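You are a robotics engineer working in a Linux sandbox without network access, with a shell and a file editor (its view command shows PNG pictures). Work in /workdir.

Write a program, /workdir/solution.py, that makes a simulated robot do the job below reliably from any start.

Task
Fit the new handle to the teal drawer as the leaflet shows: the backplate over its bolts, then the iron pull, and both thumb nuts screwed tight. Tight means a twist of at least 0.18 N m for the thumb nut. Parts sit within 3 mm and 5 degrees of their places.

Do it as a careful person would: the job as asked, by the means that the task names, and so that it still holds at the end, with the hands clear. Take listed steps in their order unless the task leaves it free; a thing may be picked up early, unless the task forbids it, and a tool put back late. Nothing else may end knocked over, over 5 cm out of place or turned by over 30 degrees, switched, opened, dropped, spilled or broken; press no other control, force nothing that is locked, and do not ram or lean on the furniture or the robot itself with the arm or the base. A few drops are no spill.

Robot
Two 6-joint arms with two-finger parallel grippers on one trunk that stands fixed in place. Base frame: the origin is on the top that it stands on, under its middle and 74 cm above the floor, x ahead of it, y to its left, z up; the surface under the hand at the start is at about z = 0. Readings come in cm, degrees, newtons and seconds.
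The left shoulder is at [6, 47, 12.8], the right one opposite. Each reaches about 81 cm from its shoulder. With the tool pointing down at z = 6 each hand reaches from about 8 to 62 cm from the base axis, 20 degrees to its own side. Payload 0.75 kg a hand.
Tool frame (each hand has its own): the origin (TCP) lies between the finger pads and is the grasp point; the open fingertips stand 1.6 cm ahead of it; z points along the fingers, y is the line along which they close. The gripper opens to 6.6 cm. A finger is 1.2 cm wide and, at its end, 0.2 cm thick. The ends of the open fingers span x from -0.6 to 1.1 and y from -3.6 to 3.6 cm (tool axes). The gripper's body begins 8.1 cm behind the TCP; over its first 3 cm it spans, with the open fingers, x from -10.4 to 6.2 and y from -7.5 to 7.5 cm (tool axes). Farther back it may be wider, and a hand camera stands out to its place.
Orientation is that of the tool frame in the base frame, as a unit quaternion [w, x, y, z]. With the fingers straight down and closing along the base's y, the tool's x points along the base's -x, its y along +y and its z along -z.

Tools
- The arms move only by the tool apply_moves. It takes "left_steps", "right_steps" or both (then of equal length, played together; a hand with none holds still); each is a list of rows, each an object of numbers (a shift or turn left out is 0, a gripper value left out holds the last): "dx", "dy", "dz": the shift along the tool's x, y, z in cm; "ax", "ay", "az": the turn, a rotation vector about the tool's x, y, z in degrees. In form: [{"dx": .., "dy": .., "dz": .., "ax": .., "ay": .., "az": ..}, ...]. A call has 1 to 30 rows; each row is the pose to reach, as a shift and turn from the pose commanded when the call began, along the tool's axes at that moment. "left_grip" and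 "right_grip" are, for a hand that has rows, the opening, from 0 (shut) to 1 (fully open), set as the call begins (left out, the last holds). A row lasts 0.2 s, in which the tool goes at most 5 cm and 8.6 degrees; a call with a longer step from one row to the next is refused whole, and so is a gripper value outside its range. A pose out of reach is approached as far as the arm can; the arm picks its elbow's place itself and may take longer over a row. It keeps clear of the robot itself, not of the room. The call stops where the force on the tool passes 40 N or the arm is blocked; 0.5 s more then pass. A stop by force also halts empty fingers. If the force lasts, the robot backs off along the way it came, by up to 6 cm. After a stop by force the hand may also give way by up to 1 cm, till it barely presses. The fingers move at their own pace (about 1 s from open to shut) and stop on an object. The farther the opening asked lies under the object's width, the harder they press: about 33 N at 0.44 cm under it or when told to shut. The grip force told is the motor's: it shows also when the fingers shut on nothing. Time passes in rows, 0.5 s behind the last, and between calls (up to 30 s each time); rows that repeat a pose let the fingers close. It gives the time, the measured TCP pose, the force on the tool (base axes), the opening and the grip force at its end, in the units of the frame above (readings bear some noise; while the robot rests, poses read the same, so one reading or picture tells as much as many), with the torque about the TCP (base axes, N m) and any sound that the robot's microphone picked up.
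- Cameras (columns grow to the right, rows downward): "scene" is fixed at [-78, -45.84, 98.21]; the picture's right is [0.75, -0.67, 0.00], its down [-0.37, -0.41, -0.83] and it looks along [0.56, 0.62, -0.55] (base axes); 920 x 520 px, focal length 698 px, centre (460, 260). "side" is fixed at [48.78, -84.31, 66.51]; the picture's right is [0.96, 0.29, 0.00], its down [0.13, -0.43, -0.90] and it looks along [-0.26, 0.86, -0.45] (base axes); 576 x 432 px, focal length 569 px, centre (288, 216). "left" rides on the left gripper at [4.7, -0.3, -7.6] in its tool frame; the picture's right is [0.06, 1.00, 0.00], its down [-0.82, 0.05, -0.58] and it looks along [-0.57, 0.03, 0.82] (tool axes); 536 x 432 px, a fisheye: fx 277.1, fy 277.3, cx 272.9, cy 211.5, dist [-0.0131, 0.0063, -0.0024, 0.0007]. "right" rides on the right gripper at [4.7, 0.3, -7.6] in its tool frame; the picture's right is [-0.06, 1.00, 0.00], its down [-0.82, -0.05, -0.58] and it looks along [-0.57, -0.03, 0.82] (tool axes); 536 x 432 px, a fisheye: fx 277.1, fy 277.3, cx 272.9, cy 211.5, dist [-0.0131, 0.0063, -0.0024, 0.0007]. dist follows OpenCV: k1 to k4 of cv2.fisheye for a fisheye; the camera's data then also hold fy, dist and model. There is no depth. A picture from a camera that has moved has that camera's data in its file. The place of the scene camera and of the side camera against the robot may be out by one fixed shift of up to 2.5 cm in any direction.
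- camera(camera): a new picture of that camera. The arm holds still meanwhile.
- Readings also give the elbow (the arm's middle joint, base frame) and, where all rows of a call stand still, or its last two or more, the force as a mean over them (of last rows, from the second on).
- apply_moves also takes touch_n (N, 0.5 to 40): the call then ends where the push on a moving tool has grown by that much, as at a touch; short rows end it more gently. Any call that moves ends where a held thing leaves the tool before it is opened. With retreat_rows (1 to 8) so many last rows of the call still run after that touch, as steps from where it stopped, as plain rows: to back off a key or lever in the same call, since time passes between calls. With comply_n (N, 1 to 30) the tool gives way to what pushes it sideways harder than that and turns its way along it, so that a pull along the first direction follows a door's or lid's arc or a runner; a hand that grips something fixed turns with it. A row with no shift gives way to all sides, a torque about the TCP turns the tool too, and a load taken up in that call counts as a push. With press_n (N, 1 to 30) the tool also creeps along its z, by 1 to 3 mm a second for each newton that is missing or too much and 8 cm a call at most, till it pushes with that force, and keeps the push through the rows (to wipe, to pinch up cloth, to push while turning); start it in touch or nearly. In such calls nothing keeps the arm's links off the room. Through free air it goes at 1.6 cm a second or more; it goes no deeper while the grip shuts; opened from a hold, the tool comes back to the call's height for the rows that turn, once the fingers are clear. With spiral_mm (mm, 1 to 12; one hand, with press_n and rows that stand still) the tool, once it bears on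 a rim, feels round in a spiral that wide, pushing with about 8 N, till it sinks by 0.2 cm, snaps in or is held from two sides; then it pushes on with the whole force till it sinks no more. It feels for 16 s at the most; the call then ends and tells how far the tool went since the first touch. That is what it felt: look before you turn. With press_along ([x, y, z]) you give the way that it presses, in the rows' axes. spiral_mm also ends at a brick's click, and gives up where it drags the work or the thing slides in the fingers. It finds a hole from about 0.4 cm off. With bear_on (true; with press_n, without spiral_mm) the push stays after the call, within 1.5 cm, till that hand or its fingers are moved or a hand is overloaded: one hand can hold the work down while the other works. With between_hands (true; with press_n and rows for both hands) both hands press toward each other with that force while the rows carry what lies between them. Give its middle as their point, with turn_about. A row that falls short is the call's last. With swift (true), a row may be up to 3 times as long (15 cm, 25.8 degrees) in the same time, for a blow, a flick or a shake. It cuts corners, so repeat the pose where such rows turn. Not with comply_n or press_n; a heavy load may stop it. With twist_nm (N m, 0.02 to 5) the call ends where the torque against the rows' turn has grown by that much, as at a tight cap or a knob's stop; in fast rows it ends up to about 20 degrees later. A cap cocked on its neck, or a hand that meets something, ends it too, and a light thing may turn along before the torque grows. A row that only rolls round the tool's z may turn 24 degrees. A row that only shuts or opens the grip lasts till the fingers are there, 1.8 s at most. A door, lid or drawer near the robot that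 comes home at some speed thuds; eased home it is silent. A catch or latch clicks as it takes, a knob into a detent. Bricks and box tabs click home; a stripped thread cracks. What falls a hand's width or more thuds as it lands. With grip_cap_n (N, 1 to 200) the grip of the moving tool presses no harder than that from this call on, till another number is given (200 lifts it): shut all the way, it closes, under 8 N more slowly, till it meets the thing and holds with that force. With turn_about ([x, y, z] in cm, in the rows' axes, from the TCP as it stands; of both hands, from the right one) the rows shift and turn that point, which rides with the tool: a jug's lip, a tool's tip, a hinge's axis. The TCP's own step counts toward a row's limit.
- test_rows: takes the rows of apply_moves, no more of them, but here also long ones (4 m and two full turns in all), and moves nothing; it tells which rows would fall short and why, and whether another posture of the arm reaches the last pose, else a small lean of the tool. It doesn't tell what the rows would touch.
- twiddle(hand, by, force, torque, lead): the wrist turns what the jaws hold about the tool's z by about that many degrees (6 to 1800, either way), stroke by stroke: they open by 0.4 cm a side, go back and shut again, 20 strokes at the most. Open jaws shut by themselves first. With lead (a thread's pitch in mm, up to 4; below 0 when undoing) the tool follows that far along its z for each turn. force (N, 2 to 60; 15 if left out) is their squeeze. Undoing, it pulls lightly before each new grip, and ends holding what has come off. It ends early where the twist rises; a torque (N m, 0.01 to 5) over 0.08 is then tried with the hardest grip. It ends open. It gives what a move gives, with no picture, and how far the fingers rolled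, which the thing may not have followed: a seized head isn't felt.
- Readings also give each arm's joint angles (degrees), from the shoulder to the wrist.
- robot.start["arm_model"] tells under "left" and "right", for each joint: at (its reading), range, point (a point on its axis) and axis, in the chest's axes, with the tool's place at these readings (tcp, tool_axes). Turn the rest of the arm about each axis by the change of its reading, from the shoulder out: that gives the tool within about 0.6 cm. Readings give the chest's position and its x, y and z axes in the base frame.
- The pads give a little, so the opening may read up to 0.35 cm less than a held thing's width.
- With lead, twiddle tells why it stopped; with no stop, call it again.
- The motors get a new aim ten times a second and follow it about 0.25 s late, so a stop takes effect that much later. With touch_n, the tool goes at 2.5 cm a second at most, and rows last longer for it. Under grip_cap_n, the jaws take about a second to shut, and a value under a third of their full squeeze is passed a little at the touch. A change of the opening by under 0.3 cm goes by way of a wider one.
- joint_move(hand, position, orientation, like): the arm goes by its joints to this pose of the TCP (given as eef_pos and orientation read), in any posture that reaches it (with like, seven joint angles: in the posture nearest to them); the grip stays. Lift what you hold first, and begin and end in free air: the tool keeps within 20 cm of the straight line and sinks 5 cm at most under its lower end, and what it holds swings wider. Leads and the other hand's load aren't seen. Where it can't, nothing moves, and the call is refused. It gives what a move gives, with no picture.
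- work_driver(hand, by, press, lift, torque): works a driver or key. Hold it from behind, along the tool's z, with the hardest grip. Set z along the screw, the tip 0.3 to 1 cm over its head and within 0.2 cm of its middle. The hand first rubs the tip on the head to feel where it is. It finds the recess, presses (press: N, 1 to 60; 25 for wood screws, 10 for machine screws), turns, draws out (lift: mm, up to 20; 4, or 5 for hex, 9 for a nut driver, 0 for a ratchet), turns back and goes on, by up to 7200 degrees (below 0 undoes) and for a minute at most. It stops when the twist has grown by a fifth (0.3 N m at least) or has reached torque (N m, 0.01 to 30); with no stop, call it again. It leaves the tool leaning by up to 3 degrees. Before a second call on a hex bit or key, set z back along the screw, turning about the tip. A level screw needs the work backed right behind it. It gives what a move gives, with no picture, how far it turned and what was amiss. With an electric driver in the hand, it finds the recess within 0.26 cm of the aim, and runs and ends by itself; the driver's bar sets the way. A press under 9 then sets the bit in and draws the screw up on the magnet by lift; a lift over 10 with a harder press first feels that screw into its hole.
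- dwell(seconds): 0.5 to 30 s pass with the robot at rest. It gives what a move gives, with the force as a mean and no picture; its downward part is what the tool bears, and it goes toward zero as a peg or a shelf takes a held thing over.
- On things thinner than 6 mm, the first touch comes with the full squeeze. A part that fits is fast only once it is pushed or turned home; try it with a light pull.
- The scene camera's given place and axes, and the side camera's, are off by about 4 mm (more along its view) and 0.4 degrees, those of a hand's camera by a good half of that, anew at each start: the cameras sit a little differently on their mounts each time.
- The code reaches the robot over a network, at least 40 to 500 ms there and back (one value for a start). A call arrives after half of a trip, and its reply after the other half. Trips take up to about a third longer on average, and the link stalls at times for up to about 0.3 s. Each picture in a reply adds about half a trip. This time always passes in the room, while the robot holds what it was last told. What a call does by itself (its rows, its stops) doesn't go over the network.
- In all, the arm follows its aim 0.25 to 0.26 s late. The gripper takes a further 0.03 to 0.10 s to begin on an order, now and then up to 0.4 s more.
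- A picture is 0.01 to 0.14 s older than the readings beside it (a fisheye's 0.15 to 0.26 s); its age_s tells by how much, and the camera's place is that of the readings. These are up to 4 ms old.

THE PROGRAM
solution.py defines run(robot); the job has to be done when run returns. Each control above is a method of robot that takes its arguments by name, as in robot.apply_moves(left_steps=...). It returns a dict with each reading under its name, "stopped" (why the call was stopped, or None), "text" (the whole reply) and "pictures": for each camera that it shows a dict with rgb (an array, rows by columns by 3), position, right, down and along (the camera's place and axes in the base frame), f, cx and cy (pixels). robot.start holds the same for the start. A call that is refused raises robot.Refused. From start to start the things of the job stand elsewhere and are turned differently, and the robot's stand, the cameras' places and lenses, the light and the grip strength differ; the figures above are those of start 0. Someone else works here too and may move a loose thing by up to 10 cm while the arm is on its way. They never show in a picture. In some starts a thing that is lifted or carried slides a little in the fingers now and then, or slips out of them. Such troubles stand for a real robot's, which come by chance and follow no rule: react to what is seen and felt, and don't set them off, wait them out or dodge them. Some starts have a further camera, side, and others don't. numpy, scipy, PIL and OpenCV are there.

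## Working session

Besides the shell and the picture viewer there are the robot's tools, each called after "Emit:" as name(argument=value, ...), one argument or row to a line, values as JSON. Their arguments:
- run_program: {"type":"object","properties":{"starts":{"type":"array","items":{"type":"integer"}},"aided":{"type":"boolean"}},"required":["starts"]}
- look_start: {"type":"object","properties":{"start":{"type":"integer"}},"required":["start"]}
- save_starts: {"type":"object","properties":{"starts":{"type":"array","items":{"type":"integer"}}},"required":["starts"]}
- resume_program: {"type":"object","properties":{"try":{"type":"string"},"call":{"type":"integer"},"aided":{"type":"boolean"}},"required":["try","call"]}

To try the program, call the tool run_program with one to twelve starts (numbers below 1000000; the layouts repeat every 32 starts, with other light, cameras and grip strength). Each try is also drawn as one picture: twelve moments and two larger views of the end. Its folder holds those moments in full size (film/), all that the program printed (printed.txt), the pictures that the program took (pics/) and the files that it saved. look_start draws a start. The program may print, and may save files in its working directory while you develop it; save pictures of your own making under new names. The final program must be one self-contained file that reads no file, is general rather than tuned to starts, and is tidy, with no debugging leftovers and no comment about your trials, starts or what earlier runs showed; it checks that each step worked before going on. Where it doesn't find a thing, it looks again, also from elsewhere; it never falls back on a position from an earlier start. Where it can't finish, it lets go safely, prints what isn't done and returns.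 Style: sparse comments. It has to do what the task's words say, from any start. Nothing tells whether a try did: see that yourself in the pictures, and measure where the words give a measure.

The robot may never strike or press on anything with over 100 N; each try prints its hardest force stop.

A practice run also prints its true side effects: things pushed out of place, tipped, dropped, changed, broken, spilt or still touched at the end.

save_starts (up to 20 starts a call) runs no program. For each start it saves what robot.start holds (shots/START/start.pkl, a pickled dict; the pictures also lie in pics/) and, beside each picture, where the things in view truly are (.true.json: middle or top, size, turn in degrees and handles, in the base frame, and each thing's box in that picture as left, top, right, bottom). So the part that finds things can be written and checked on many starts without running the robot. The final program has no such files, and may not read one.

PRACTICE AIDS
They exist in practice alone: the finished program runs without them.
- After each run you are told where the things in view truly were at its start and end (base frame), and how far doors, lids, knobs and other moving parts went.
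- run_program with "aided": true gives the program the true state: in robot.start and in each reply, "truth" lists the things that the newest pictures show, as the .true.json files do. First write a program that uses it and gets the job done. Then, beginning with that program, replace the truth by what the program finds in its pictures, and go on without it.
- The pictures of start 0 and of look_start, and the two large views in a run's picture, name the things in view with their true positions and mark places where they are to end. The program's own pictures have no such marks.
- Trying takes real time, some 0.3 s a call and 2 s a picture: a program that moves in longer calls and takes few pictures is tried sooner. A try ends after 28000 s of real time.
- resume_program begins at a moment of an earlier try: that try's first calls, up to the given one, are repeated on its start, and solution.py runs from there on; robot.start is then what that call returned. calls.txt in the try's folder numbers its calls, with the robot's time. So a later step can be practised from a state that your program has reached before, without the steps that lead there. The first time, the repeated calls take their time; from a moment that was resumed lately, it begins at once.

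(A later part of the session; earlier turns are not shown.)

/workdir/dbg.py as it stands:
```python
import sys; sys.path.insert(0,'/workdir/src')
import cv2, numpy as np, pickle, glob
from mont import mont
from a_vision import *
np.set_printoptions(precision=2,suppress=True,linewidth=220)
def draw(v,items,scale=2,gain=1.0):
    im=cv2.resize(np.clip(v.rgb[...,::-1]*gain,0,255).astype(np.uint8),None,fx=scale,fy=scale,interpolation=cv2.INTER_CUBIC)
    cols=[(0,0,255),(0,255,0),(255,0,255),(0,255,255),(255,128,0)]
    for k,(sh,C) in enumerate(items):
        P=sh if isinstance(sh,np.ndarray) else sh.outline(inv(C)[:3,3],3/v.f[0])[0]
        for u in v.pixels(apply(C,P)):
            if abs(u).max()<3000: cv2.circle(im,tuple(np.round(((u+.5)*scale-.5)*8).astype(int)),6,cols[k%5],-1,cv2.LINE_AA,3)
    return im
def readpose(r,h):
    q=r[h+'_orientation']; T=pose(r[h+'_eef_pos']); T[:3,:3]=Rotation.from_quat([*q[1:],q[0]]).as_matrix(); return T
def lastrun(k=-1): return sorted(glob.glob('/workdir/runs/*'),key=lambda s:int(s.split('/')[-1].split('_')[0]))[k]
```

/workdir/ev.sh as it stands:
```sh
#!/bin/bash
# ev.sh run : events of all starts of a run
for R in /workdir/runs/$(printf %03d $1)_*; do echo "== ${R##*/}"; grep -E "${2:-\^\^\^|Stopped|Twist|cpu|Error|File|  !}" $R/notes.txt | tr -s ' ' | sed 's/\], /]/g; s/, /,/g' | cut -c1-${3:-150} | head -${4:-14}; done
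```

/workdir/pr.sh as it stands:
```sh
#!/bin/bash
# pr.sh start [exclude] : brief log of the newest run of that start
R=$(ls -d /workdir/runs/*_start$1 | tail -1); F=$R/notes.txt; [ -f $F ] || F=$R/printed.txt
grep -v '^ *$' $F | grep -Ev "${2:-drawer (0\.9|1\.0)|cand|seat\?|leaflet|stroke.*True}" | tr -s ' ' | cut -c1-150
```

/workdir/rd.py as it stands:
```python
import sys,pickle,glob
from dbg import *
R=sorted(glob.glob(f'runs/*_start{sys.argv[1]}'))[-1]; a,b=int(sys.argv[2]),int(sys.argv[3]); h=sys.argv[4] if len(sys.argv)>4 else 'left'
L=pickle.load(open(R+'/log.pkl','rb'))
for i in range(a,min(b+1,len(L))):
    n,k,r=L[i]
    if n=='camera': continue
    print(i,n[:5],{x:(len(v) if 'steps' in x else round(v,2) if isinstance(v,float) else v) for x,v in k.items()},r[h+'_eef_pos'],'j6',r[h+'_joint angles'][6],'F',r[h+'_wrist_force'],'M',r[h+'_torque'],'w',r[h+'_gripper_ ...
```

```bash
cd /workdir; ./ev.sh 27 '' 170 8
```

```text
== 027_start12
27 ! apply_moves heard: thud | stopped in row 13 (left hand): the held thing left the tool; the commanded pose is now the measured one
27 ^^^ the backplate is not in the fingers [([29.6,31.5,1.6]6.0,0),([39.5,45.7,2.0]175.0,0),([10.5,-20.2,0.8]169.0,0),([35.2,-19.3,0.8]155.0,0)]
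219 ! apply_moves stopped in row 13 (right hand): the held thing left the tool; the commanded pose is now the measured one
Twist on the thumb nut: 0.29 N m.
Twist on the thumb nut: 0.37 N m.
cpu 16
== 027_start17
28 ! apply_moves stopped in row 10 (left hand): the held thing left the tool; the commanded pose is now the measured one
28 ^^^ the backplate is not in the fingers [([33.2,33.7,1.6]-1.0,0),([23.0,51.8,2.0]171.0,0),([22.2,17.3,0.8]88.0,0),([20.8,-11.2,0.8]-167.0,0)]
99 ^^^ the thumb nut is not where it was [([40.6,-0.3,15.2]-85.0,0),([40.5,-0.1,17.4]-85.0,0),([21.9,9.0,0.8]92.0,0),([20.8,-11.2,0.8]-167.0,0)]
174 ! apply_moves stopped in row 12 (left hand): the held thing left the tool; the commanded pose is now the measured one
Twist on the thumb nut: 0.30 N m.
221 ^^^ the thumb nut has moved [([40.8,-0.7,15.2]-86.0,0),([40.7,-0.5,17.4]-86.0,0),([40.1,7.4,16.7]18.0,0),([20.8,-11.2,0.8]-167.0,0)]
236 ^^^ the thumb nut has turned in the fingers [([40.8,-0.7,15.2]-86.0,0),([40.7,-0.5,17.4]-86.0,0),([40.1,7.4,16.7]18.0,0),([41.3,-8.6,19.5]74.0,1)]
313 ! apply_moves stopped in row 8 (right hand): the held thing left the tool; the commanded pose is now the measured one
== 027_start20
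27 ! apply_moves heard: thud | stopped in row 12 (left hand): the held thing left the tool; the commanded pose is now the measured one
27 ^^^ the backplate is not in the fingers [([32.6,22.2,1.0]-22.0,4),([41.6,6.8,2.0]84.0,0),([26.5,-18.3,0.8]-96.0,0),([35.6,-20.8,0.8]-37.0,0)]
42 ^^^ the backplate is not in the fingers [([32.4,21.6,1.0]-18.0,4),([41.6,6.8,2.0]84.0,0),([26.5,-18.3,0.8]-96.0,0),([35.6,-20.8,0.8]-37.0,0)]
46 ^^^ no hand can take the backplate where it lies [([32.4,21.5,1.0]-18.0,4),([41.6,6.8,2.0]84.0,0),([26.5,-18.3,0.8]-96.0,0),([35.6,-20.8,0.8]-37.0,0)]
46 ^^^ no hand can take the backplate where it lies [([32.4,21.5,1.0]-18.0,4),([41.6,6.8,2.0]84.0,0),([26.5,-18.3,0.8]-96.0,0),([35.6,-20.8,0.8]-37.0,0)]
46 ^^^ no hand can take the backplate where it lies [([32.4,21.5,1.0]-18.0,4),([41.6,6.8,2.0]84.0,0),([26.5,-18.3,0.8]-96.0,0),([35.6,-20.8,0.8]-37.0,0)]
46 ^^^ no hand can take the backplate where it lies [([32.4,21.5,1.0]-18.0,4),([41.6,6.8,2.0]84.0,0),([26.5,-18.3,0.8]-96.0,0),([35.6,-20.8,0.8]-37.0,0)]
46 ^^^ no hand can take the backplate where it lies [([32.4,21.5,1.0]-18.0,4),([41.6,6.8,2.0]84.0,0),([26.5,-18.3,0.8]-96.0,0),([35.6,-20.8,0.8]-37.0,0)]
== 027_start23
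26 ! apply_moves stopped in row 10 (left hand): the held thing left the tool; the commanded pose is now the measured one
26 ^^^ the backplate is not in the fingers [([31.0,33.0,1.6]-12.0,0),([23.7,47.8,2.0]133.0,0),([33.8,-0.8,0.8]171.0,0),([15.3,15.4,0.8]-109.0,0)]
Twist on the thumb nut: 0.31 N m.
202 ^^^ no hand can take the thumb nut where it lies [([25.1,8.4,15.2]-90.0,0),([25.0,8.2,17.4]89.0,0),([33.8,-0.8,0.8]171.0,0),([25.1,16.3,16.7]-47.0,0)]
202 ^^^ no hand can take the thumb nut where it lies [([25.1,8.4,15.2]-90.0,0),([25.0,8.2,17.4]89.0,0),([33.8,-0.8,0.8]171.0,0),([25.1,16.3,16.7]-47.0,0)]
202 ^^^ no hand can take the thumb nut where it lies [([25.1,8.4,15.2]-90.0,0),([25.0,8.2,17.4]89.0,0),([33.8,-0.8,0.8]171.0,0),([25.1,16.3,16.7]-47.0,0)]
202 ^^^ no hand can take the thumb nut where it lies [([25.1,8.4,15.2]-90.0,0),([25.0,8.2,17.4]89.0,0),([33.8,-0.8,0.8]171.0,0),([25.1,16.3,16.7]-47.0,0)]
202 ^^^ no hand can take the thumb nut where it lies [([25.1,8.4,15.2]-90.0,0),([25.0,8.2,17.4]89.0,0),([33.8,-0.8,0.8]171.0,0),([25.1,16.3,16.7]-47.0,0)]
== 027_start31
176 ! apply_moves stopped in row 10 (right hand): the held thing left the tool; the commanded pose is now the measured one
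Twist on the thumb nut: 0.29 N m.
332 ^^^ the fingers missed the thumb nut [([31.8,-6.1,15.2]-103.0,0),([31.8,-6.1,17.4]77.0,0),([33.7,1.7,16.7]-100.0,0),([30.1,-13.9,16.7]-95.0,0)]
344 ! apply_moves stopped in row 7 (right hand): the held thing left the tool; the commanded pose is now the measured one
354 ^^^ the fingers missed the thumb nut [([29.7,-10.7,15.2]-101.0,0),([29.7,-10.7,17.4]79.0,0),([31.2,-2.7,16.7]-83.0,0),([28.2,-18.5,16.7]-93.0,0)]
Twist on the thumb nut: 0.26 N m.
cpu 15
== 027_start4
81 ^^^ the thumb nut has moved [([30.9,11.9,15.2]-75.0,0),([31.1,11.9,17.4]105.0,0),([31.6,-14.8,0.8]-94.0,0),([20.5,-2.7,0.8]-27.0,0)]
163 ! apply_moves stopped in row 3 (left hand): the held thing left the tool; the commanded pose is now the measured one
165 ^^^ stopped in row 3 (left hand): the held thing left the tool; [([28.3,1.6,15.2]14.0,0),([28.3,1.7,17.4]-165.0,0),([31.6,-14.8,0.8]-94.0,0),([36.0,3.6,16.7]65.0,0)]
168 ^^^ the drawer is not where it was [([28.3,1.6,15.2]14.0,0),([28.3,1.7,17.4]-165.0,0),([31.6,-14.8,0.8]-94.0,0),([36.0,3.6,16.7]65.0,0)]
171 ^^^ the drawer is not where it was [([28.3,1.6,15.2]14.0,0),([28.3,1.7,17.4]-165.0,0),([31.6,-14.8,0.8]-94.0,0),([36.0,3.6,16.7]65.0,0)]
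174 ^^^ the drawer is not where it was [([28.3,1.6,15.2]14.0,0),([28.3,1.7,17.4]-165.0,0),([31.6,-14.8,0.8]-94.0,0),([36.0,3.6,16.7]65.0,0)]
177 ^^^ the drawer is not where it was [([28.3,1.6,15.2]14.0,0),([28.3,1.7,17.4]-165.0,0),([31.6,-14.8,0.8]-94.0,0),([36.0,3.6,16.7]65.0,0)]
180 ^^^ the drawer is not where it was [([28.3,1.6,15.2]14.0,0),([28.3,1.7,17.4]-165.0,0),([31.6,-14.8,0.8]-94.0,0),([36.0,3.6,16.7]65.0,0)]
```

```bash
cd /workdir && for s in 4 12 17 31; do echo == $s; ./pr.sh $s 'cand' | grep -E 'stroke|screw' | sed 's/\], /] /; s/(\[//; s/\[(//' | cut -c1-110 | awk '/False/{print p; print; next} /screw/{print} {p=$0}'; done; python3 rd.py 4 154 165 left
```

```text
== 4
108 screw left 0 -130 130 -42.37
165 screw left 0 -130 130 -42.07
168 screw left 0 -130 130 -42.07
171 screw left 0 -130 130 -42.07
174 screw left 0 -130 130 -42.07
177 screw left 0 -130 130 -42.07
180 screw left 0 -130 130 -42.07
183 screw left 0 -130 130 -42.07
186 screw left 0 -130 130 -42.07
189 screw left 0 -130 130 -42.07
192 screw left 0 -130 130 -42.07
== 12
140 screw right 2 -130 130 23.61
157 stroke 260 True 0.09 2.55 [-8.01 0.05 1.78] [-0.07 -0.35 0.19] [34.8, -1.3, 17.2] 20.0, 0)]
161 stroke 212 False -0.03 2.52 [-7.97 0.1 1.94] [-0.07 -0.37 0.19] [34.8, -1.3, 17.1] 169.0, 0)]
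204 stroke 259 True 0.06 2.52 [-8.03 0.03 1.29] [ 0.04 -0.01 0.06] [34.8, -1.3, 16.7] -59.0, 0)]
219 stroke 243 False 0.0 0.0 [-7.23 0.72 1.12] [-0.03 -0.13 -0.17] [35.2, -2.2, 16.7] 149.0, 0)]
300 screw left 0 -130 130 -26.71
348 stroke 259 True 0.11 2.52 [ 8.12 -0.12 1.45] [-0.07 0.07 -0.04] [34.5, 14.6, 16.7] 104.0, 0)]
352 stroke 34 False -0.06 2.1 [7.63 0.56 1.55] [-0.11 0.12 -0.03] [34.7, 14.8, 16.7] 98.0, 0)]
== 17
125 screw left 0 -130 130 -24.69
170 stroke 259 True 0.04 2.53 [ 8.15 -0.06 1.4 ] [ 0. -0.19 0.07] [39.7, 8.0, 16.7] 142.0, 0)]
174 stroke 188 False 0.04 0.0 [ 9.01 -1.13 1.47] [-0.02 -0.15 0.1 ] [40.1, 7.4, 16.7] 33.0, 0)]
253 screw right 0 -130 130 15.67
309 stroke 259 True 0.15 2.46 [-7.58 0.14 1.61] [0.09 0.23 0.16] [41.3, -8.7, 16.7] 108.0, 0)]
313 stroke 96 False 0.02 0.26 [-8.75 -0.54 1.46] [0.06 0.37 0. ] [42.2, -7.6, 16.7] 104.0, 0)]
== 31
110 screw right 0 -130 130 30.44
172 stroke 259 True 0.13 2.53 [-8.05 0.09 1.58] [-0.09 0.24 -0.02] [27.8, -17.2, 16.7] -86.0, 0)]
176 stroke 143 False -0.03 0.0 [-8. 0.57 1.57] [-0.1 0.37 0.01] [28.7, -16.1, 16.7] -85.0, 0)]
273 screw right 0 -130 130 38.63
332 screw right 0 -130 130 38.39
332 screw right 0 -130 130 38.39
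344 stroke 112 False 0.02 0.0 [7.1 0.25 0.77] [-0.11 0.02 0.04] [32.7, -1.5, 16.7] -84.0, 0)]
354 screw right 0 -130 130 41.92
364 stroke 260 True 0.03 2.56 [8.06 0.02 1.22] [ 0.04 -0.08 0.02] [31.2, -2.8, 16.7] -107.0, 0)]
368 stroke 68 False -0.06 2.56 [8.08 0.09 1.42] [-0. -0.11 0.05] [31.3, -2.9, 16.7] -107.0, 0)]
154 apply {'left_steps': 13} [32.33, 4.11, 18.43] j6 129.9 F [-3.5, 4.5, -3.8] M [-0.17, -0.13, 0.01] w 3.6 0.0
155 apply {'grip_cap_n': 16, 'left_steps': 3, 'left_grip': 0.0} [32.24, 3.99, 18.47] j6 130.0 F [-3.9, 4.6, -1.9] M [-0.27, -0.17, 0.04] w 2.52 16.1
156 apply {'twist_nm': 0.09, 'left_steps': 13} [32.16, 4.02, 18.39] j6 -129.6 F [-2.9, 3.5, -0.6] M [0.05, 0.01, 0.07] w 2.52 15.7
157 apply {'grip_cap_n': 200, 'left_steps': 3, 'left_grip': 0.55} [32.24, 4.0, 18.41] j6 -129.8 F [3.9, -6.3, 1.9] M [0.14, 0.18, 0.0] w 3.6 0.1
158 apply {'left_steps': 13} [32.39, 3.99, 18.5] j6 129.7 F [4.2, -5.8, 1.8] M [-0.01, 0.05, 0.0] w 3.6 0.1
159 apply {'grip_cap_n': 16, 'left_steps': 3, 'left_grip': 0.0} [32.18, 3.91, 18.51] j6 129.9 F [4.0, -6.7, 1.7] M [0.15, 0.05, -0.04] w 2.52 16.1
160 apply {'twist_nm': 0.09, 'left_steps': 13} [32.41, 4.0, 18.48] j6 -129.8 F [6.7, -9.8, 7.3] M [0.2, 0.19, 0.03] w 2.06 16.0
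161 apply {'grip_cap_n': 200, 'left_steps': 3, 'left_grip': 0.55} [32.44, 3.98, 18.44] j6 -129.8 F [5.1, -8.6, 4.2] M [0.17, 0.16, -0.04] w 3.56 0.1
162 apply {'left_steps': 13} [31.96, 3.83, 18.52] j6 125.6 F [-0.7, 2.7, 3.5] M [-0.13, 0.08, -0.69] w 3.68 3.1
163 apply {'grip_cap_n': 16, 'left_steps': 3, 'left_grip': 0.0} [32.63, 4.58, 18.56] j6 129.6 F [-5.7, 9.2, -4.3] M [-0.05, -0.13, -0.04] w 0.0 25.4
164 apply {'grip_cap_n': 200, 'left_steps': 3, 'left_grip': 0.56} [32.11, 4.25, 18.61] j6 130.0 F [-3.1, 3.0, 0.2] M [-0.04, -0.13, 0.06] w 3.62 0.0
165 apply {'left_steps': 7} [32.08, 4.27, 21.85] j6 130.2 F [-8.1, 13.2, -6.4] M [-0.15, -0.16, 0.04] w 3.7 0.0
```

```bash
cd /workdir && wc -l src/*.py && cat src/e_job.py
```

```text
  388 src/a_vision.py
  260 src/b_kin.py
  337 src/c_room.py
  185 src/d_eyes.py
  447 src/e_job.py
   22 src/x1.py
   11 src/y_resume.py
   43 src/z_dev.py
 1693 total
from d_eyes import *  #DEV


# --------------------------------------------------------------------- job

LOOKOUTS = ((36, 18), (17, 24), (40, 36), (20, 4), (8, 22), (26, 46))
TIGHT = 0.18
FRICTION = 0.03


class Unfinished(Exception):
    pass


class Job:
    def __init__(self, robot):
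        self.robot, self.belief = robot, Belief()
        self.arms = [Arm(robot, side, self.belief.x[slot]) for side, slot in Belief.SLOTS.items()]
        self.parts = [Part(BACKPLATE), Part(HANDLE), Part(THUMB_NUT), Part(THUMB_NUT)]
        self.room = Room(self.belief, self.arms, self.parts)
        self.eyes = Eyes(self.room)
        self.false_leads, self.viewed_from = [], []

    def persist(self, step, tries, *arguments):
        for _ in range(tries):
            try:
                return step(*arguments)
            except (Trouble, self.robot.Refused) as trouble:
                reason = str(trouble)
                print("Trying again:", reason)
                note('^^^', reason[:60], [t[:3] for n in ('backplate', 'iron pull', 'thumb') for t in true(n)])  #LOG
            if sum(arm.knocks for arm in self.arms) > 5:
                raise Unfinished("the hands keep meeting something")
        raise Unfinished(reason)

    # moving

    def travel(self, arm, T, width=None):
        for other in self.arms:
            if other is not arm:
                self.park(other)
        self.arm = arm
        way = [arm.q] + self.room.route(arm, T)
        if width is not None and width > arm.width + 0.3 and len(way) > 2:
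            arm.follow(way[1:-1], 3)
            way = way[-2:]
        arm.follow(way[1:], 3, rest=3, width=width)
        arm.trim_lag(way[-2])

    def park(self, arm):
        if arm.sign * arm.tool[1, 3] < 41 or arm.tool[2, 3] < 28:
            arm.follow(self.room.route(arm, grasp_pose((27, 45 * arm.sign, 33), 0)), 3, rest=2)

    def let_go(self):
        arm, part = self.arm, self.arm.load
        part.pose, arm.load = arm.tool @ arm.hold, None
        arm.grip(part.kind.openings[1])
        arm.slide(arm.tool @ up(-4))

    # finding

    def lookouts(self, first):
        for some in (LOOKOUTS[:2], LOOKOUTS[2:]):
            for arm in sorted(self.arms, key=lambda arm: arm is not first):
                for x, y in some:
                    poses = np.array([grasp_pose((x, y * arm.sign, z), 0, pitch, roll * arm.sign)
                                      for z in (33, 28) for pitch, roll in ((0, 0), (8, -12), (12, -25))])
                    cost = self.room.cost(arm, poses, OPEN, backs=(0,)) + 0.5 * np.arange(len(poses))
                    if cost.min() < np.inf:
                        yield arm, poses[cost.argmin()]

    def find_drawer(self):
        for arm in self.arms:
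            self.eyes.fit_fingers(arm, arm.lens)
        views = [View(picture) for picture in self.robot.start["pictures"].values()] if self.belief.base is None else []
        score, W = max(map(self.eyes.spot_drawer, views), key=lambda found: found[0], default=(0, None))
        note('drawer hint', score, W is not None and untwist(W))  #LOG
        for arm, T in self.lookouts(self.arms[0]):
            if score > 0.5:
                break
            self.travel(arm, T, OPEN)
            score, W = self.eyes.spot_drawer(self.eyes.look(arm))
        if score <= 0.5:
            raise Trouble("the drawer is not in view")
        self.belief.place_drawer(W)
        self.study_drawer(self.arms[0])

    def study_drawer(self, arm):
        """Two views of the drawer give its place and how far the arm's readings are off."""
        for distances in ((26, 32, 40), (18, 23, 29, 36)):
            top = apply(self.belief.drawer, lattice((-16, -5.6, 0), (16, 5.6, 0), 3))
            self.travel(*self.room.viewpoint([arm], top, distances, self.viewed_from), OPEN)
            self.viewed_from.append(arm.camera[:3, 3])
            self.eyes.follow_drawer(arm, self.eyes.look(arm))
        note('calibrated', arm.side, arm.error, untwist(self.belief.drawer))  #LOG

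    def view_from(self, arm, T):
        if not arm.calibrated:
            self.study_drawer(arm)
        self.travel(arm, T, OPEN)
        return self.eyes.look(arm)

    def take_in(self, views, parts, least=0.58, near=None):
        """Give each of the parts that has no known place the likeliest one in the pictures."""
        for kind in {part.kind: None for part in parts if part.pose is None}:
            found = [(quality - 0.2 * sum(norm(W[:2, 3] - p) < 2 for k, p in self.false_leads if k is kind), W)
                     for view in views for quality, W in self.eyes.search(view, kind)]
            for quality, W in sorted(found, key=lambda f: (0 if near is None else 0.02 * norm(f[1][:3, 3] - near)) - f[0]):
                alike = [part for part in self.parts if part.kind is kind]
                missing = [part for part in parts if part.kind is kind and part.pose is None]
                known = any(p.pose is not None and norm((p.pose - W)[:2, 3]) < 2.2 for p in alike)
                if quality > least and missing and not known:
                    self.set_place(missing[0], W)

    def set_place(self, part, W):
        part.pose = W
        if part.kind is BACKPLATE and abs(W[2, 3] - 1.4) < 0.5:
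            self.room.rest = W

    def survey(self):
        views = [self.view_from(arm, T) for arm, T in itertools.islice(self.lookouts(self.arms[0]), 2)]
        for view in views:
            self.eyes.find_leaflet(view)
        self.take_in(views, self.parts)

    def find(self, part):
        """Look for a part, first about the place where it was last known and then all over the table."""
        used = []
        for radius, distances in ((7, (24, 30, 38)), (13, (34, 42)), (13, (34, 42))) if part.last is not None else ():
            around = part.last * [1, 1, 0] + lathe([(radius, 0), (radius / 2, 0), (1, 0)], n=10)
            around[:, 2] = [self.room.floor(p) for p in around]
            arms = [arm for arm in self.arms if arm.calibrated]
            view = self.view_from(*self.room.viewpoint(arms, around, distances, used))
            used.append(view.T[:3, 3])
            self.take_in([view], [part], near=part.last)
            if part.pose is not None:
                return
        others = [part] + [other for other in self.parts if other is not part]
        for least in (0.58, 0.42):
            for arm, T in self.lookouts(self.arms[part.kind is THUMB_NUT]):
                view = self.view_from(arm, T)
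                if self.room.leaflet is None:
                    self.eyes.find_leaflet(view)
                self.take_in([view], others if least > 0.5 else [part], least)
                if part.pose is not None:
                    return
        raise Unfinished(f"the {part.kind.name} is not to be seen")

    def look_again(self, part):
        """Measure the part from where the hand is; follow it if it has moved."""
        view, before = self.eyes.look(self.arm), part.pose
        if before[2, 3] > TOP - 2:
            self.belief.loosen_drawer()
            self.eyes.follow_drawer(self.arm, view)
        quality, W = self.eyes.measure(view, part.kind, before)
        note(' part', part.kind.name, quality, untwist(inv(before) @ W)); show('part', view, [(part.kind.shape, inv(view.T) @ W)])  #LOG
        if quality < 0.62:
            part.pose, part.last = None, before[:3, 3]
            self.take_in([view], [part], max(quality, 0.55), part.last)
        if part.pose is before or (part.pose is None and quality > 0.55):
            self.set_place(part, W)
        if part.pose is None:
            self.false_leads.append((part.kind, before[:2, 3]))
            raise Trouble(f"the {part.kind.name} is not where it was")

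    # handling

    def pick(self, part, goals):
        _, arm, grasp, width = self.room.plan_grasp(part, goals)
        note('plan', part.kind.name, _, arm.side, untwist(grasp @ turn(y=180)), width)  #LOG
        if not arm.calibrated:
            self.study_drawer(arm)
        planned = part.pose @ grasp
        bearable = self.room.cost(arm, planned, width, part) + 4
        self.travel(arm, planned @ up(-9), width)
        for back in (3.5, 0, None):
            self.look_again(part)
            T = part.pose @ grasp
            off = untwist(inv(planned) @ T)
            if norm(off[:3]) > (2.5 if back else 0.6) or norm(off[3:]) > 12 or self.room.cost(arm, T, width, part) > bearable:
                raise Trouble(f"the {part.kind.name} has moved")
            planned = T
            if back is not None:
                arm.slide(T @ up(-back), 1.5 if back else 0.7)
            else:
                arm.settle(T, (0.15, 0.15, 0.12, 1, 2, 1) if part.kind is THUMB_NUT else (0.3, 0.15, 0.13, 1, 2, 1))
        hold = inv(arm.tool) @ part.pose
        hold[1, 3] -= (hold @ [0, 0, part.kind.grip_height, 1])[1]
        arm.load, arm.askew = part, False
        arm.hold = arm.taken = arm.settled = hold
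        arm.grip(0)
        note('grasped', arm.width, untwist(turn(y=180) @ hold))  #LOG
        T, shift = arm.tool, self.room.way_out(arm)
        note('way out', shift)  #LOG
        if shift[2] < 1.5:
            arm.slide(up(shift[2]) @ T)
        arm.slide(pose(shift) @ T)

    def watch(self):
        """Measure the drawer, and the held part, anew; gives the part's pose in the drawer's frame."""
        arm = self.arm
        view = self.eyes.look(arm)
        clear = self.eyes.follow_load(arm, view)
        self.belief.loosen_drawer()
        self.eyes.follow_drawer(arm, view, clear)
        return inv(self.eyes.front) @ arm.tool @ arm.hold

    def set_down(self, W, T):
        arm, part = self.arm, self.arm.load
        floor = self.room.floor(W[:3, 3])
        self.travel(arm, up(3 + max(floor - apply(T @ arm.hold, part.kind.points)[:, 2].min(), 0)) @ T)
        lowest = apply(T, hand_points(part.kind.openings[1])[1])[:, 2].min()
        arm.slide(up(max(floor - lowest, 0) + 0.05) @ T, 0.5)
        self.let_go()
        part.pose = W

    def slip_on(self, W):
        """Bring the held part over the bolts that stand at W, see that they enter it, lower it and let go."""
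        arm, part = self.arm, self.arm.load
        nut = part.kind is THUMB_NUT
        self.travel(arm, up(TOP + BOLT + 2.2 - W[2, 3]) @ W @ inv(arm.hold))
        self.watch()
        seat = min((seat @ R for seat in self.seats(part) for R in part.kind.turns),
                   key=lambda seat: norm(untwist(inv(self.eyes.front @ seat) @ W) * [1, 1, 1, 0, 0, 0.3]))
        seat[2, 3] = 0

        def tool_at(z, aside=(0, 0)):
            return self.eyes.front @ pose((*aside, z)) @ seat @ inv(arm.hold)

        def offset():
            holes = apply(self.watch(), part.kind.holes) - apply(seat, part.kind.holes)
            note('  holes', holes.ravel(), arm.lag[1], [t[:3] for t in true({'pull': 'iron pull', 'thumb nut': 'thumb'}.get(part.kind.name, 'backplate')) if t[0][2] > 10])  #LOG
            return norm(holes[:, :2], axis=1).max(), holes[:, 2].max()

        def check_hold():
            if arm.askew or self.room.cost(arm, W @ inv(arm.hold), part.kind.openings[1], part, (0,)) == np.inf:
                raise Trouble(f"the {part.kind.name} has turned in the fingers")

        if norm((tool_at(BOLT + 2.2) - arm.tool)[:3, 3]) > 2.5:
            raise Trouble("the drawer or the held part has moved")
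        for ahead, across in ((0, 0), (0, 0), (0.14, 0), (-0.14, 0), (0, 0.14), (0, -0.14), (0.28, 0), (-0.28, 0)):
            aside = (inv(self.eyes.front) @ arm.tool)[:2, :2] @ (ahead, across)
            check_hold()
            arm.slide(tool_at(BOLT + 1, aside), 0.7)
            offset()
            check_hold()
            arm.settle(tool_at(BOLT + 0.6, aside), (0.06, 0.06, 0.25, 1, 0.6, 4 if nut else 0.25), arm.hold)
            entered = tool_at(BOLT - (0.5 if nut else 0.8), aside)
            arm.slide(entered, 0.35)
            arm.settle(entered, (0.15, 0.15, 0.25, 3, 1.5, 5), arm.hold, 3)
            miss, height = offset()
            if miss < 0.6 and height < BOLT - (0.15 if nut else 0.35):
                break
            arm.slide(up(0.9) @ arm.tool, 0.7)
        else:
            arm.askew = True
            raise Trouble(f"the {part.kind.name} does not go over its bolts")
        if not nut:
            T = tool_at(part.kind.seat + 0.25)
            arm.slide(up(max(TOP + 0.2 - apply(T, hand_points(part.kind.openings[1])[1])[:, 2].min(), 0)) @ T, 0.4)
        self.let_go()
        part.pose = self.eyes.front @ up(1.55 if nut else part.kind.seat) @ seat
        if not nut:
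            self.look_again(part)

    def seats(self, part):
        if part.kind is not THUMB_NUT:
            return [up(part.kind.seat)]
        taken = [other.fitted[0, 3] for other in self.parts if other.kind is THUMB_NUT and other.fitted is not None]
        return [pose((x, 0, 1.55)) for x in (SPAN, -SPAN) if x not in taken]

    def seat_of(self, part):
        """The seat that the part has been seen on, if any."""
        if part.pose is None or self.arm.load:
            return None
        X = inv(self.eyes.front) @ part.pose
        for seat in self.seats(part):
            off = min((apply(X @ R, part.kind.holes) - apply(seat, part.kind.holes) for R in part.kind.turns), key=norm)
            if norm(off) < 3: note('  seat?', off.ravel(), tilt_of(X))  #LOG
            if (abs(off) < ((1, 1, 2) if part.kind is THUMB_NUT else (0.25, 0.2, 0.28))).all() and tilt_of(X) < 4:
                return seat
        return None

    def bring(self, part):
        """Carry the part to its seat, by way of a new grasp if need be."""
        for _ in range(4):
            if not self.arm.load and part.pose is None:
                self.find(part)
                if self.seat_of(part) is not None:
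                    self.travel(*self.room.viewpoint([self.arm], apply(part.pose, part.kind.points), (17, 22, 28)))
                    self.look_again(part)
            if self.seat_of(part) is not None:
                return self.seat_of(part)
            goals = [self.belief.drawer @ seat for seat in self.seats(part)]
            if not self.arm.load:
                self.pick(part, goals)
            W = None if self.arm.askew else self.room.best_site(self.arm, self.arm.hold, goals)
            note('site', W is not None and untwist(W))  #LOG
            if W is None:
                self.set_down(*self.room.plan_set_down(self.arm, goals))
            else:
                self.slip_on(W)
        raise Trouble(f"the {part.kind.name} is not in its place yet")

    # screwing

    def screwing_pose(self, arm, seat, height, lean):
        """Tool over a bolt with its fingertips at this height and the wrist in the middle of its roll."""
        nut = apply(self.eyes.front, (*seat[:2, 3], 2))
        away = nut - arm.links.shoulder
        T = grasp_pose(nut, np.degrees(np.arctan2(away[1], away[0])), lean) @ up(2 - height - TIP)
        return T @ turn(z=-arm.angles(T)[5])

    def plan_screwing(self, part, seat):
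        """The arm for a bolt, the lean it needs to reach it, its range of roll there, and the roll for looking."""
        rolls, plans = np.arange(-130, 131, 10), []
        for arm, lean in itertools.product(self.arms, range(0, 11)):
            T = self.screwing_pose(arm, seat, 1.2, lean) @ np.array([turn(z=roll) for roll in rolls])
            cost = self.room.cost(arm, T, 3.5, part, (0,), headroom=0.5)
            runs, _ = ndi.label(cost < cost.min() + 7)
            free = runs == 1 + np.argmax(np.bincount(runs, minlength=2)[1:])
            if free.sum() > 4:
                plans.append((cost.min() + 0.3 * (~free).sum() + lean - (arm is self.arm), arm, lean, rolls[free]))
        if not plans:
            raise Unfinished("no hand can stand over the bolt")
        _, arm, lean, (low, *_, high) = min(plans, key=lambda plan: plan[0])
        along = yaw_of(inv(self.screwing_pose(arm, seat, 0, lean)) @ self.eyes.front)
        facing = min(wrap(along + np.array([60, -60, 120, -120])), key=abs)
        return arm, lean, low, high, np.clip(facing, low, high - 40)

    def nut_height(self, part, seat):
        view = self.eyes.look(self.arm)
        self.belief.loosen_drawer()
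        self.eyes.follow_drawer(self.arm, view)
        height = self.eyes.height_on_bolt(view, seat)
        if height is None:
            part.pose, part.last = None, part.pose[:3, 3]
            raise Trouble("the thumb nut is not on its bolt")
        part.pose = self.eyes.front @ pose((*seat[:2, 3], height))
        return height

    def run_along(self, T, begin, end, by):
        """Spin the nut with a light grip, in strokes from one roll of the wrist to another; true while it runs free."""
        arm = self.arm
        arm.settle(T, (0.07, 0.07, 0.12, 0.8, 0.8, 5), up(1.2))
        aim, trim, free = arm.posture(T, 4), np.zeros(6), True
        for _ in range(int(np.ceil(by / abs(end - begin)))):
            arm.roll(aim + SAG + trim, begin)
            trim = np.clip(trim + 0.5 * (aim - arm.q), -0.6 * PLAY, 0.6 * PLAY)
            arm.pinch(THUMB_NUT, 16)
            free = arm.roll(aim + SAG + trim, end, twist_nm=0.085)
            note('  stroke', round(arm.q[5] - begin), free, arm.torque, arm.width, (inv(self.eyes.front) @ arm.tool @ up(TIP))[:3, 3], trim[:3], [t[:3] for t in true('thumb') if norm(t[0][:2] - arm.tool[:2, 3]) < 4])  #LOG
            arm.grip(3.6)
            if not free:
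                break
        arm.roll(aim + SAG + trim, aim[5])
        return free

    def wrench(self, T, way):
        """A short stroke with the hardest grip and the nut in the middle of the pads; gives the twist reached."""
        arm, twists = self.arm, []
        arm.settle(T @ pose((-0.22, 0, 0)), (0.08, 0.08, 0.1, 0.8, 0.8, 3), up(1.2))
        stance = arm.q + arm.lag
        arm.pinch(THUMB_NUT)
        while len(twists) < 4 and max(twists, default=0) < 0.3:
            arm.roll(stance, stance[5] + way * (6 + 4 * len(twists)), rest=2)
            twists.append(way * arm.torque - FRICTION)
        note('  wrench', np.array(twists), arm.lag[5], arm.width, (inv(self.eyes.front) @ arm.tool @ up(TIP))[:3, 3], [t[:3] for t in true('thumb') if norm(t[0][:2] - arm.tool[:2, 3]) < 4])  #LOG
        arm.grip(3.6)
        arm.roll(stance, stance[5])
        return max(twists)

    def tighten(self, part, seat, tool_at):
        """Wrench till the twist is well beyond tight or will not grow; gives it, or None if the nut still runs."""
        twists = []
        while len(twists) < 12 and sum(np.clip(np.array(twists) - TIGHT, 0, 0.09)) < 0.2:
            if len(twists) % 3 == 0:
                height = self.nut_height(part, seat)
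            twists.append(self.wrench(tool_at(max(height + 0.3, 1.25)) @ turn(z=12 * (len(twists) % 3)), 1))
            if twists[-1] < 0.07:
                return None
        return max(twists)

    def screw(self, part, seat):
        arm, lean, low, high, facing = self.plan_screwing(part, seat)
        if not arm.calibrated:
            self.study_drawer(arm)

        def tool_at(height):
            return self.screwing_pose(arm, seat, height, lean) @ turn(z=facing)

        note('screw', arm.side, lean, low, high, facing)  #LOG
        self.travel(arm, self.screwing_pose(arm, seat, 4.6, lean + 4) @ turn(z=facing), 3.7)
        self.nut_height(part, seat)
        arm.slide(tool_at(1.8), 0.6)
        try:
            for _ in range(8):
                if self.run_along(tool_at(max(self.nut_height(part, seat) + 0.1, 1.4)), low, high, 1300):
                    continue
                twist = self.tighten(part, seat, tool_at)
                if twist and self.nut_height(part, seat) < part.kind.seat + 0.3:
                    return twist
                if twist:
                    for _ in range(4):
                        self.wrench(tool_at(1.6), -1)
                    self.run_along(tool_at(1.6), high, low, 720)
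            raise Trouble("the thumb nut does not run down its bolt")
        finally:
            arm.grip(3.7)
            arm.slide(up(3.5) @ arm.tool)

    def fit(self, part):
        seat = self.bring(part)
        if part.kind is THUMB_NUT:
            twist = self.screw(part, seat)
            print(f"Twist on the thumb nut: {twist:.2f} N m{'' if twist >= TIGHT else ', which is not tight'}.")
            seat = pose((*seat[:2, 3], part.kind.seat))
        part.fitted = seat

    def leave(self):
        arm = self.arm
        if arm.load:
            self.set_down(arm.load.pose, arm.load.pose @ inv(arm.eased_hold(1)))
        if arm.width < 3:
            arm.grip(3.7)
        for arm in self.arms:
            self.park(arm)

    def work(self):
        try:
            self.persist(self.find_drawer, 3)
            self.persist(self.survey, 3)
            for part in self.parts:
                self.persist(self.fit, 12, part)
                print(f"The {part.kind.name} is fitted.")
        except Unfinished as reason:
            print(f"Stopped: {reason}.")
            print("Not fitted:", ", ".join(part.kind.name for part in self.parts if part.fitted is None))
        try:
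            self.persist(self.leave, 3)
        except Unfinished as reason:
            print(f"The hands are not clear: {reason}.")


def run(robot):
    Job(robot).work()
```

```bash
cd /workdir && cat src/b_kin.py
```

```text
from a_vision import *  #DEV


# -------------------------------------------------------------- kinematics

def grasp_pose(p, heading, pitch=0.0, roll=0.0):
    """Tool pose with the fingers down; heading is where its camera faces, pitch leans the fingers that way."""
    return pose(p, (0, 0, heading)) @ turn(x=roll) @ turn(y=180 - pitch)


class Linkage:
    """Joints: swing, shoulder, elbow, forearm roll, wrist bend, tool roll."""

    def __init__(self, start, side):
        model = start["arm_model"][side]
        real = [0, 1, 3, 4, 5, 6]
        points, axes = np.array(model["point"])[real], np.array(model["axis"])[real]
        self.shoulder = points[1] + start["chest position"]
        self.upper, self.fore = norm(points[2] - points[1]), norm(points[4] - points[2])
        self.hand = norm(model["tcp"] - points[4])
        T = pose(np.add(model["tcp"], start["chest position"]))
        T[:3, :3] = np.array(model["tool_axes"]).T
        q = self.angles(T)
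        self.sign = np.sign((self.frames(q)[2] * axes).sum(1))
        self.zero = q - self.sign * np.array(model["at"])[real]
        limits = np.sort(self.zero[:, None] + self.sign[:, None] * np.array(model["range"])[real], axis=1)
        self.low = np.maximum(limits[:, 0] + 5, [-150, -90, 22, -80, 20, -145])
        self.high = np.minimum(limits[:, 1] - 5, [150, 100, 148, 80, 125, 145])

    def angles(self, T):
        x, y, z = np.moveaxis(T[..., :3, 3] - self.hand * T[..., :3, 2] - self.shoulder, -1, 0)
        a, b = self.upper, self.fore
        bend = np.arccos(np.clip((x * x + y * y + z * z - a * a - b * b) / (2 * a * b), -1, 1))
        lift = np.arctan2(z, np.hypot(x, y)) + np.arctan2(b * np.sin(bend), a + b * np.cos(bend))
        q = np.degrees(np.stack([np.arctan2(y, x), np.pi / 2 - lift, bend] + [0 * x] * 3, -1))
        M = np.swapaxes(self.tool(q)[..., :3, :3], -1, -2) @ T[..., :3, :3]
        wrist = [np.arctan2(M[..., 1, 2], M[..., 0, 2]), np.arccos(np.clip(M[..., 2, 2], -1, 1)),
                 np.arctan2(M[..., 2, 1], -M[..., 2, 0])]
        q[..., 3:] = np.degrees(np.stack(wrist, -1))
        return q

    def frames(self, q):
        """Tool pose, and a point on each joint's axis with that axis; q may hold many postures."""
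        q = np.radians(q)
        T, points, axes = np.tile(pose(self.shoulder), q.shape[:-1] + (1, 1)), [], []
        for j, length in enumerate((0, self.upper, self.fore, 0, self.hand, 0)):
            a, b, axis = (0, 1, 2) if j in (0, 3, 5) else (2, 0, 1)
            points.append(T[..., :3, 3].copy())
            axes.append(T[..., :3, axis].copy())
            c, s = np.cos(q[..., j, None]), np.sin(q[..., j, None])
            T[..., a], T[..., b] = c * T[..., a] + s * T[..., b], c * T[..., b] - s * T[..., a]
            T[..., 3] += length * T[..., 2]
        return T, np.array(points), np.array(axes)

    def tool(self, q):
        return self.frames(q)[0]

    def jacobian(self, q):
        """Twist in the tool's frame for each degree of each joint."""
        T, points, axes = self.frames(q)
        return np.vstack([T[:3, :3].T @ np.radians(np.cross(axes, T[:3, 3] - points)).T, T[:3, :3].T @ axes.T])

    def allows(self, q):
        return ((q >= self.low) & (q <= self.high)).all(-1)


# -------------------------------------------------------------------- arms

PLAY = np.array([0.18, 0.62, 0.32, 0.2, 0.18, 0.22])
SAG = np.array([0, -1.1, -0.45, 0, 0, 0])


class Trouble(Exception):
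    """A step went wrong and may be tried again."""


class Arm:
    """One arm. Poses are true ones: the readings corrected by `error` (six joint offsets, camera mount).

    `lag` is how far the commanded joints lie beyond the read ones; `hold` is the load's pose in the tool.
    """

    def __init__(self, robot, side, error):
        self.robot, self.side, self.error = robot, side, error
        self.links = Linkage(robot.start, side)
        self.sign = np.sign(self.links.shoulder[1])
        self.lag = SAG.copy()
        self.load, self.hold, self.taken, self.settled = None, None, None, None
        self.calibrated, self.askew, self.finger_fits, self.knocks = False, False, 0, 0
        self.read(robot.start)
        self.lens = View(robot.start["pictures"][side])
        self.rated_mount = inv(self.links.tool(self.q)) @ self.lens.T

    def read(self, reply):
        links, (w, *xyz) = self.links, reply[self.side + "_orientation"]
        T = pose(reply[self.side + "_eef_pos"], Rotation.from_quat([*xyz, w]).as_rotvec(degrees=True))
        joints = links.zero + links.sign * np.delete(reply[self.side + "_joint angles"], 2)
        weight = np.array([5, 5, 5, 0.5, 0.5, 0.5])
        J = links.jacobian(joints) * weight[:, None]
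        self.q = joints + np.linalg.solve(J.T @ J + np.eye(6), J.T @ (weight * untwist(inv(links.tool(joints)) @ T)))
        self.width = reply[self.side + "_gripper_width"]
        self.torque = -T[:3, 2] @ reply[self.side + "_torque"]

    def call(self, tool, aim, **arguments):
        reply = getattr(self.robot, tool)(**arguments)
        self.read(reply)
        self.lag = SAG.copy() if reply["stopped"] else aim - self.q
        if self.load and abs(self.width - self.load.kind.width) > 0.6:
            part, self.load = self.load, None
            part.pose, part.last = None, (self.tool @ self.hold)[:3, 3]
            raise Trouble(f"the {part.kind.name} is not in the fingers")
        if reply["stopped"] and "twist_nm" not in arguments:
            self.knocks += 1
            raise Trouble(reply["stopped"])
        return not reply["stopped"]

    @property
    def tool(self):
        return self.links.tool(self.q + self.error[:6])

    @property
    def mount(self):
        return self.rated_mount @ twist(self.error[6:])

    @property
    def camera(self):
        return self.tool @ self.mount

    def eased_hold(self, share):
        """The hold, with this share of the load's tilt in the fingers undone."""
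        pivot = pose(apply(self.hold, [*apply(inv(self.hold), (0.25, 0, 0.5))[:2], self.load.kind.grip_height]))
        axis = unit(np.cross(self.hold[:3, 2], self.taken[:3, 2]))
        return pivot @ pose(r=share * tilt_of(inv(self.taken) @ self.hold) * axis) @ inv(pivot) @ self.hold

    def angles(self, T):
        return self.links.angles(T) - self.error[:6]

    def posture(self, T, slack=0):
        """Joint angles that come nearest to T."""
        links = self.links
        low, high = links.low - slack, links.high + slack
        far, near = abs(links.upper + links.fore * np.exp(1j * np.radians([low[2], high[2]] + self.error[2])))
        wrist = T[..., :3, 3] - links.hand * T[..., :3, 2] - links.shoulder
        T = T.copy()
        T[..., :3, 3] += unit(wrist) * np.clip(norm(wrist, axis=-1, keepdims=True), near, far) - wrist
        return np.clip(self.angles(T), low, high)

    def send(self, aims, width=None, **options):
        rows = [untwist(T) for T in inv(self.links.tool(self.q + self.lag)) @ self.links.tool(np.array(aims))]
        options[self.side + "_steps"] = [dict(zip(("dx", "dy", "dz", "ax", "ay", "az"), r.tolist())) for r in rows]
        if width is not None:
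            options[self.side + "_grip"] = float(np.clip(width / OPEN, 0, 1))
        return self.call("apply_moves", aims[-1], **options)

    def follow(self, postures, pace, rest=0, **options):
        """Go through the postures, commanding each joint ahead by its sag and by the play of its friction."""
        postures = np.vstack([self.q, postures])
        lead = SAG + PLAY * np.tanh(np.diff(postures, axis=0) / 0.1)
        aims, last = [], self.q + self.lag
        for q in postures + np.vstack([lead[0], lead]):
            T = self.links.tool(np.linspace(last, q, 9))
            steps = np.array([untwist(inv(a) @ b) for a, b in zip(T, T[1:])])
            n = int(8 * max(norm(steps[:, :3], axis=1).max() / pace, norm(steps[:, 3:], axis=1).max() / 7.5)) + 1
            aims += list(np.linspace(last, q, n + 1)[1:])
            last = q
        aims += [last] * rest
        for some in np.array_split(np.array(aims), (len(aims) + 21) // 22):
            self.send(some, **options)

    def slide(self, T, pace=1.0, **options):
        begin = self.tool
        way = untwist(inv(begin) @ T)
        line = np.array([begin @ twist(way * t) for t in np.linspace(0, 1, int(norm(way[:3]) / 1.5) + 2)[1:]])
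        self.follow(self.posture(line, 4), pace, **options)

    def trim_lag(self, was):
        """After a move in free air the lag is known, which keeps its reckoning from drifting."""
        moved = abs(self.q - was) > 0.1 + 0.3 * PLAY
        self.lag += 0.5 * moved * (SAG + PLAY * np.sign(self.q - was) - self.lag)

    def settle(self, T, within, frame=np.eye(4), tries=8):
        """Creep to T till the miss, as a twist of `frame` in the tool, is within bounds; few joints move at a time."""
        within = np.asarray(within, float)
        for left in range(tries, -1, -1):
            miss = untwist(inv(self.tool @ frame) @ T @ frame) / within
            if abs(miss).max() < 1 or not left or abs(self.lag - SAG).max() > 2.2:
                return abs(miss).max()
            J = adjoint(inv(frame)) @ self.links.jacobian(self.q) / within[:, None]
            choices = []
            for bits in range(1, 64):
                A = J * (bits >> np.arange(6) & 1)
                step = np.linalg.solve(A.T @ A + 0.05 * np.eye(6), A.T @ miss)
                choices.append((norm(miss - A @ step) ** 2 + norm(0.05 * A) ** 2 + 0.05 * step @ step, step))
            step = min(choices, key=lambda c: c[0])[1]
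            slack, was = self.lag - SAG, self.q
            push = np.sign(step) * np.maximum(0.85 * PLAY, slack * np.sign(step))
            aim = was + 0.9 * step + SAG + np.where(step != 0, push, np.clip(slack, -0.7 * PLAY, 0.7 * PLAY))
            self.send(np.linspace(was + self.lag, aim, int(abs(aim - was - self.lag).sum() / 7) + 2)[1:])

    def roll(self, stance, to, rest=0, **options):
        begin = self.q[5] + self.lag[5]
        angles = list(np.linspace(begin, to, int(abs(to - begin) / 22) + 2)[1:]) + [to] * rest
        return self.send([np.r_[stance[:5], angle] for angle in [begin] + angles], **options)

    def grip(self, width, force=200):
        self.send([self.q + self.lag] * 3, width, grip_cap_n=force)

    def pinch(self, kind, force=200):
        self.grip(0, force)
        if abs(self.width - kind.width) > 0.4:
            raise Trouble(f"the fingers missed the {kind.name}")

    def look(self):
        self.call("dwell", self.q + self.lag, seconds=0.5)
        view = View(self.robot.camera(camera=self.side)["pictures"][self.side])
        view.T = self.camera
        view.clear = self.unhidden(self.width)
        return view

    def unhidden(self, width):
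        return self.lens.clear * (1 - self.lens.cover(fingers(width), inv(self.mount), 4 if self.finger_fits else 12))


class Belief:
    """Kalman filter over both arms' errors and the drawer's pose."""

    SLOTS = {"left": slice(0, 12), "right": slice(12, 24)}

    def __init__(self):
        self.x = np.zeros(30)
        self.P = np.diag(np.square([1.0, 0.5, 0.6, 2.8, 1.6, 3.0, 0.25, 0.22, 0.4, 0.2, 0.15, 0.1] * 2 + [1] * 6))
        self.base = None

    @property
    def drawer(self):
        return self.base @ twist(self.x[24:])

    def place_drawer(self, T):
        self.base, self.x[24:], self.P[24:], self.P[:, 24:] = T, 0, 0, 0
        self.P[24:, 24:] = spread(2.5, 2.5, 0.02, 0.03, 0.03, 5)

    def loosen_drawer(self, by=1):
        self.P[24:, 24:] += by ** 2 * spread(0.2, 0.2, 0, 0, 0, 0.7)

    def expect(self, arm, drawer):
        """Pose of the drawer, or else of the tool, in the arm's camera, with its Jacobian and covariance."""
        H, first = np.zeros((6, 30)), self.SLOTS[arm.side].start
        C = inv(arm.camera) @ self.drawer if drawer else inv(arm.mount)
        to_thing = adjoint(inv(arm.mount @ C))
        H[:, first + 6:first + 12] = -adjoint(inv(C))
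        if drawer:
            H[:, first:first + 6] = -to_thing @ arm.links.jacobian(arm.q + arm.error[:6])
            H[:, 24:] = np.eye(6)
        return C, H, H @ self.P @ H.T + to_thing @ spread(0.05, 0.2) @ to_thing.T * (1 if drawer else 0.15)

    def absorb(self, H, S, fit):
        gain = self.P @ H.T @ inv(S)
        self.x += gain @ fit.shift
        self.P -= gain @ (S - fit.cov) @ gain.T
        self.P = (self.P + self.P.T) / 2
```

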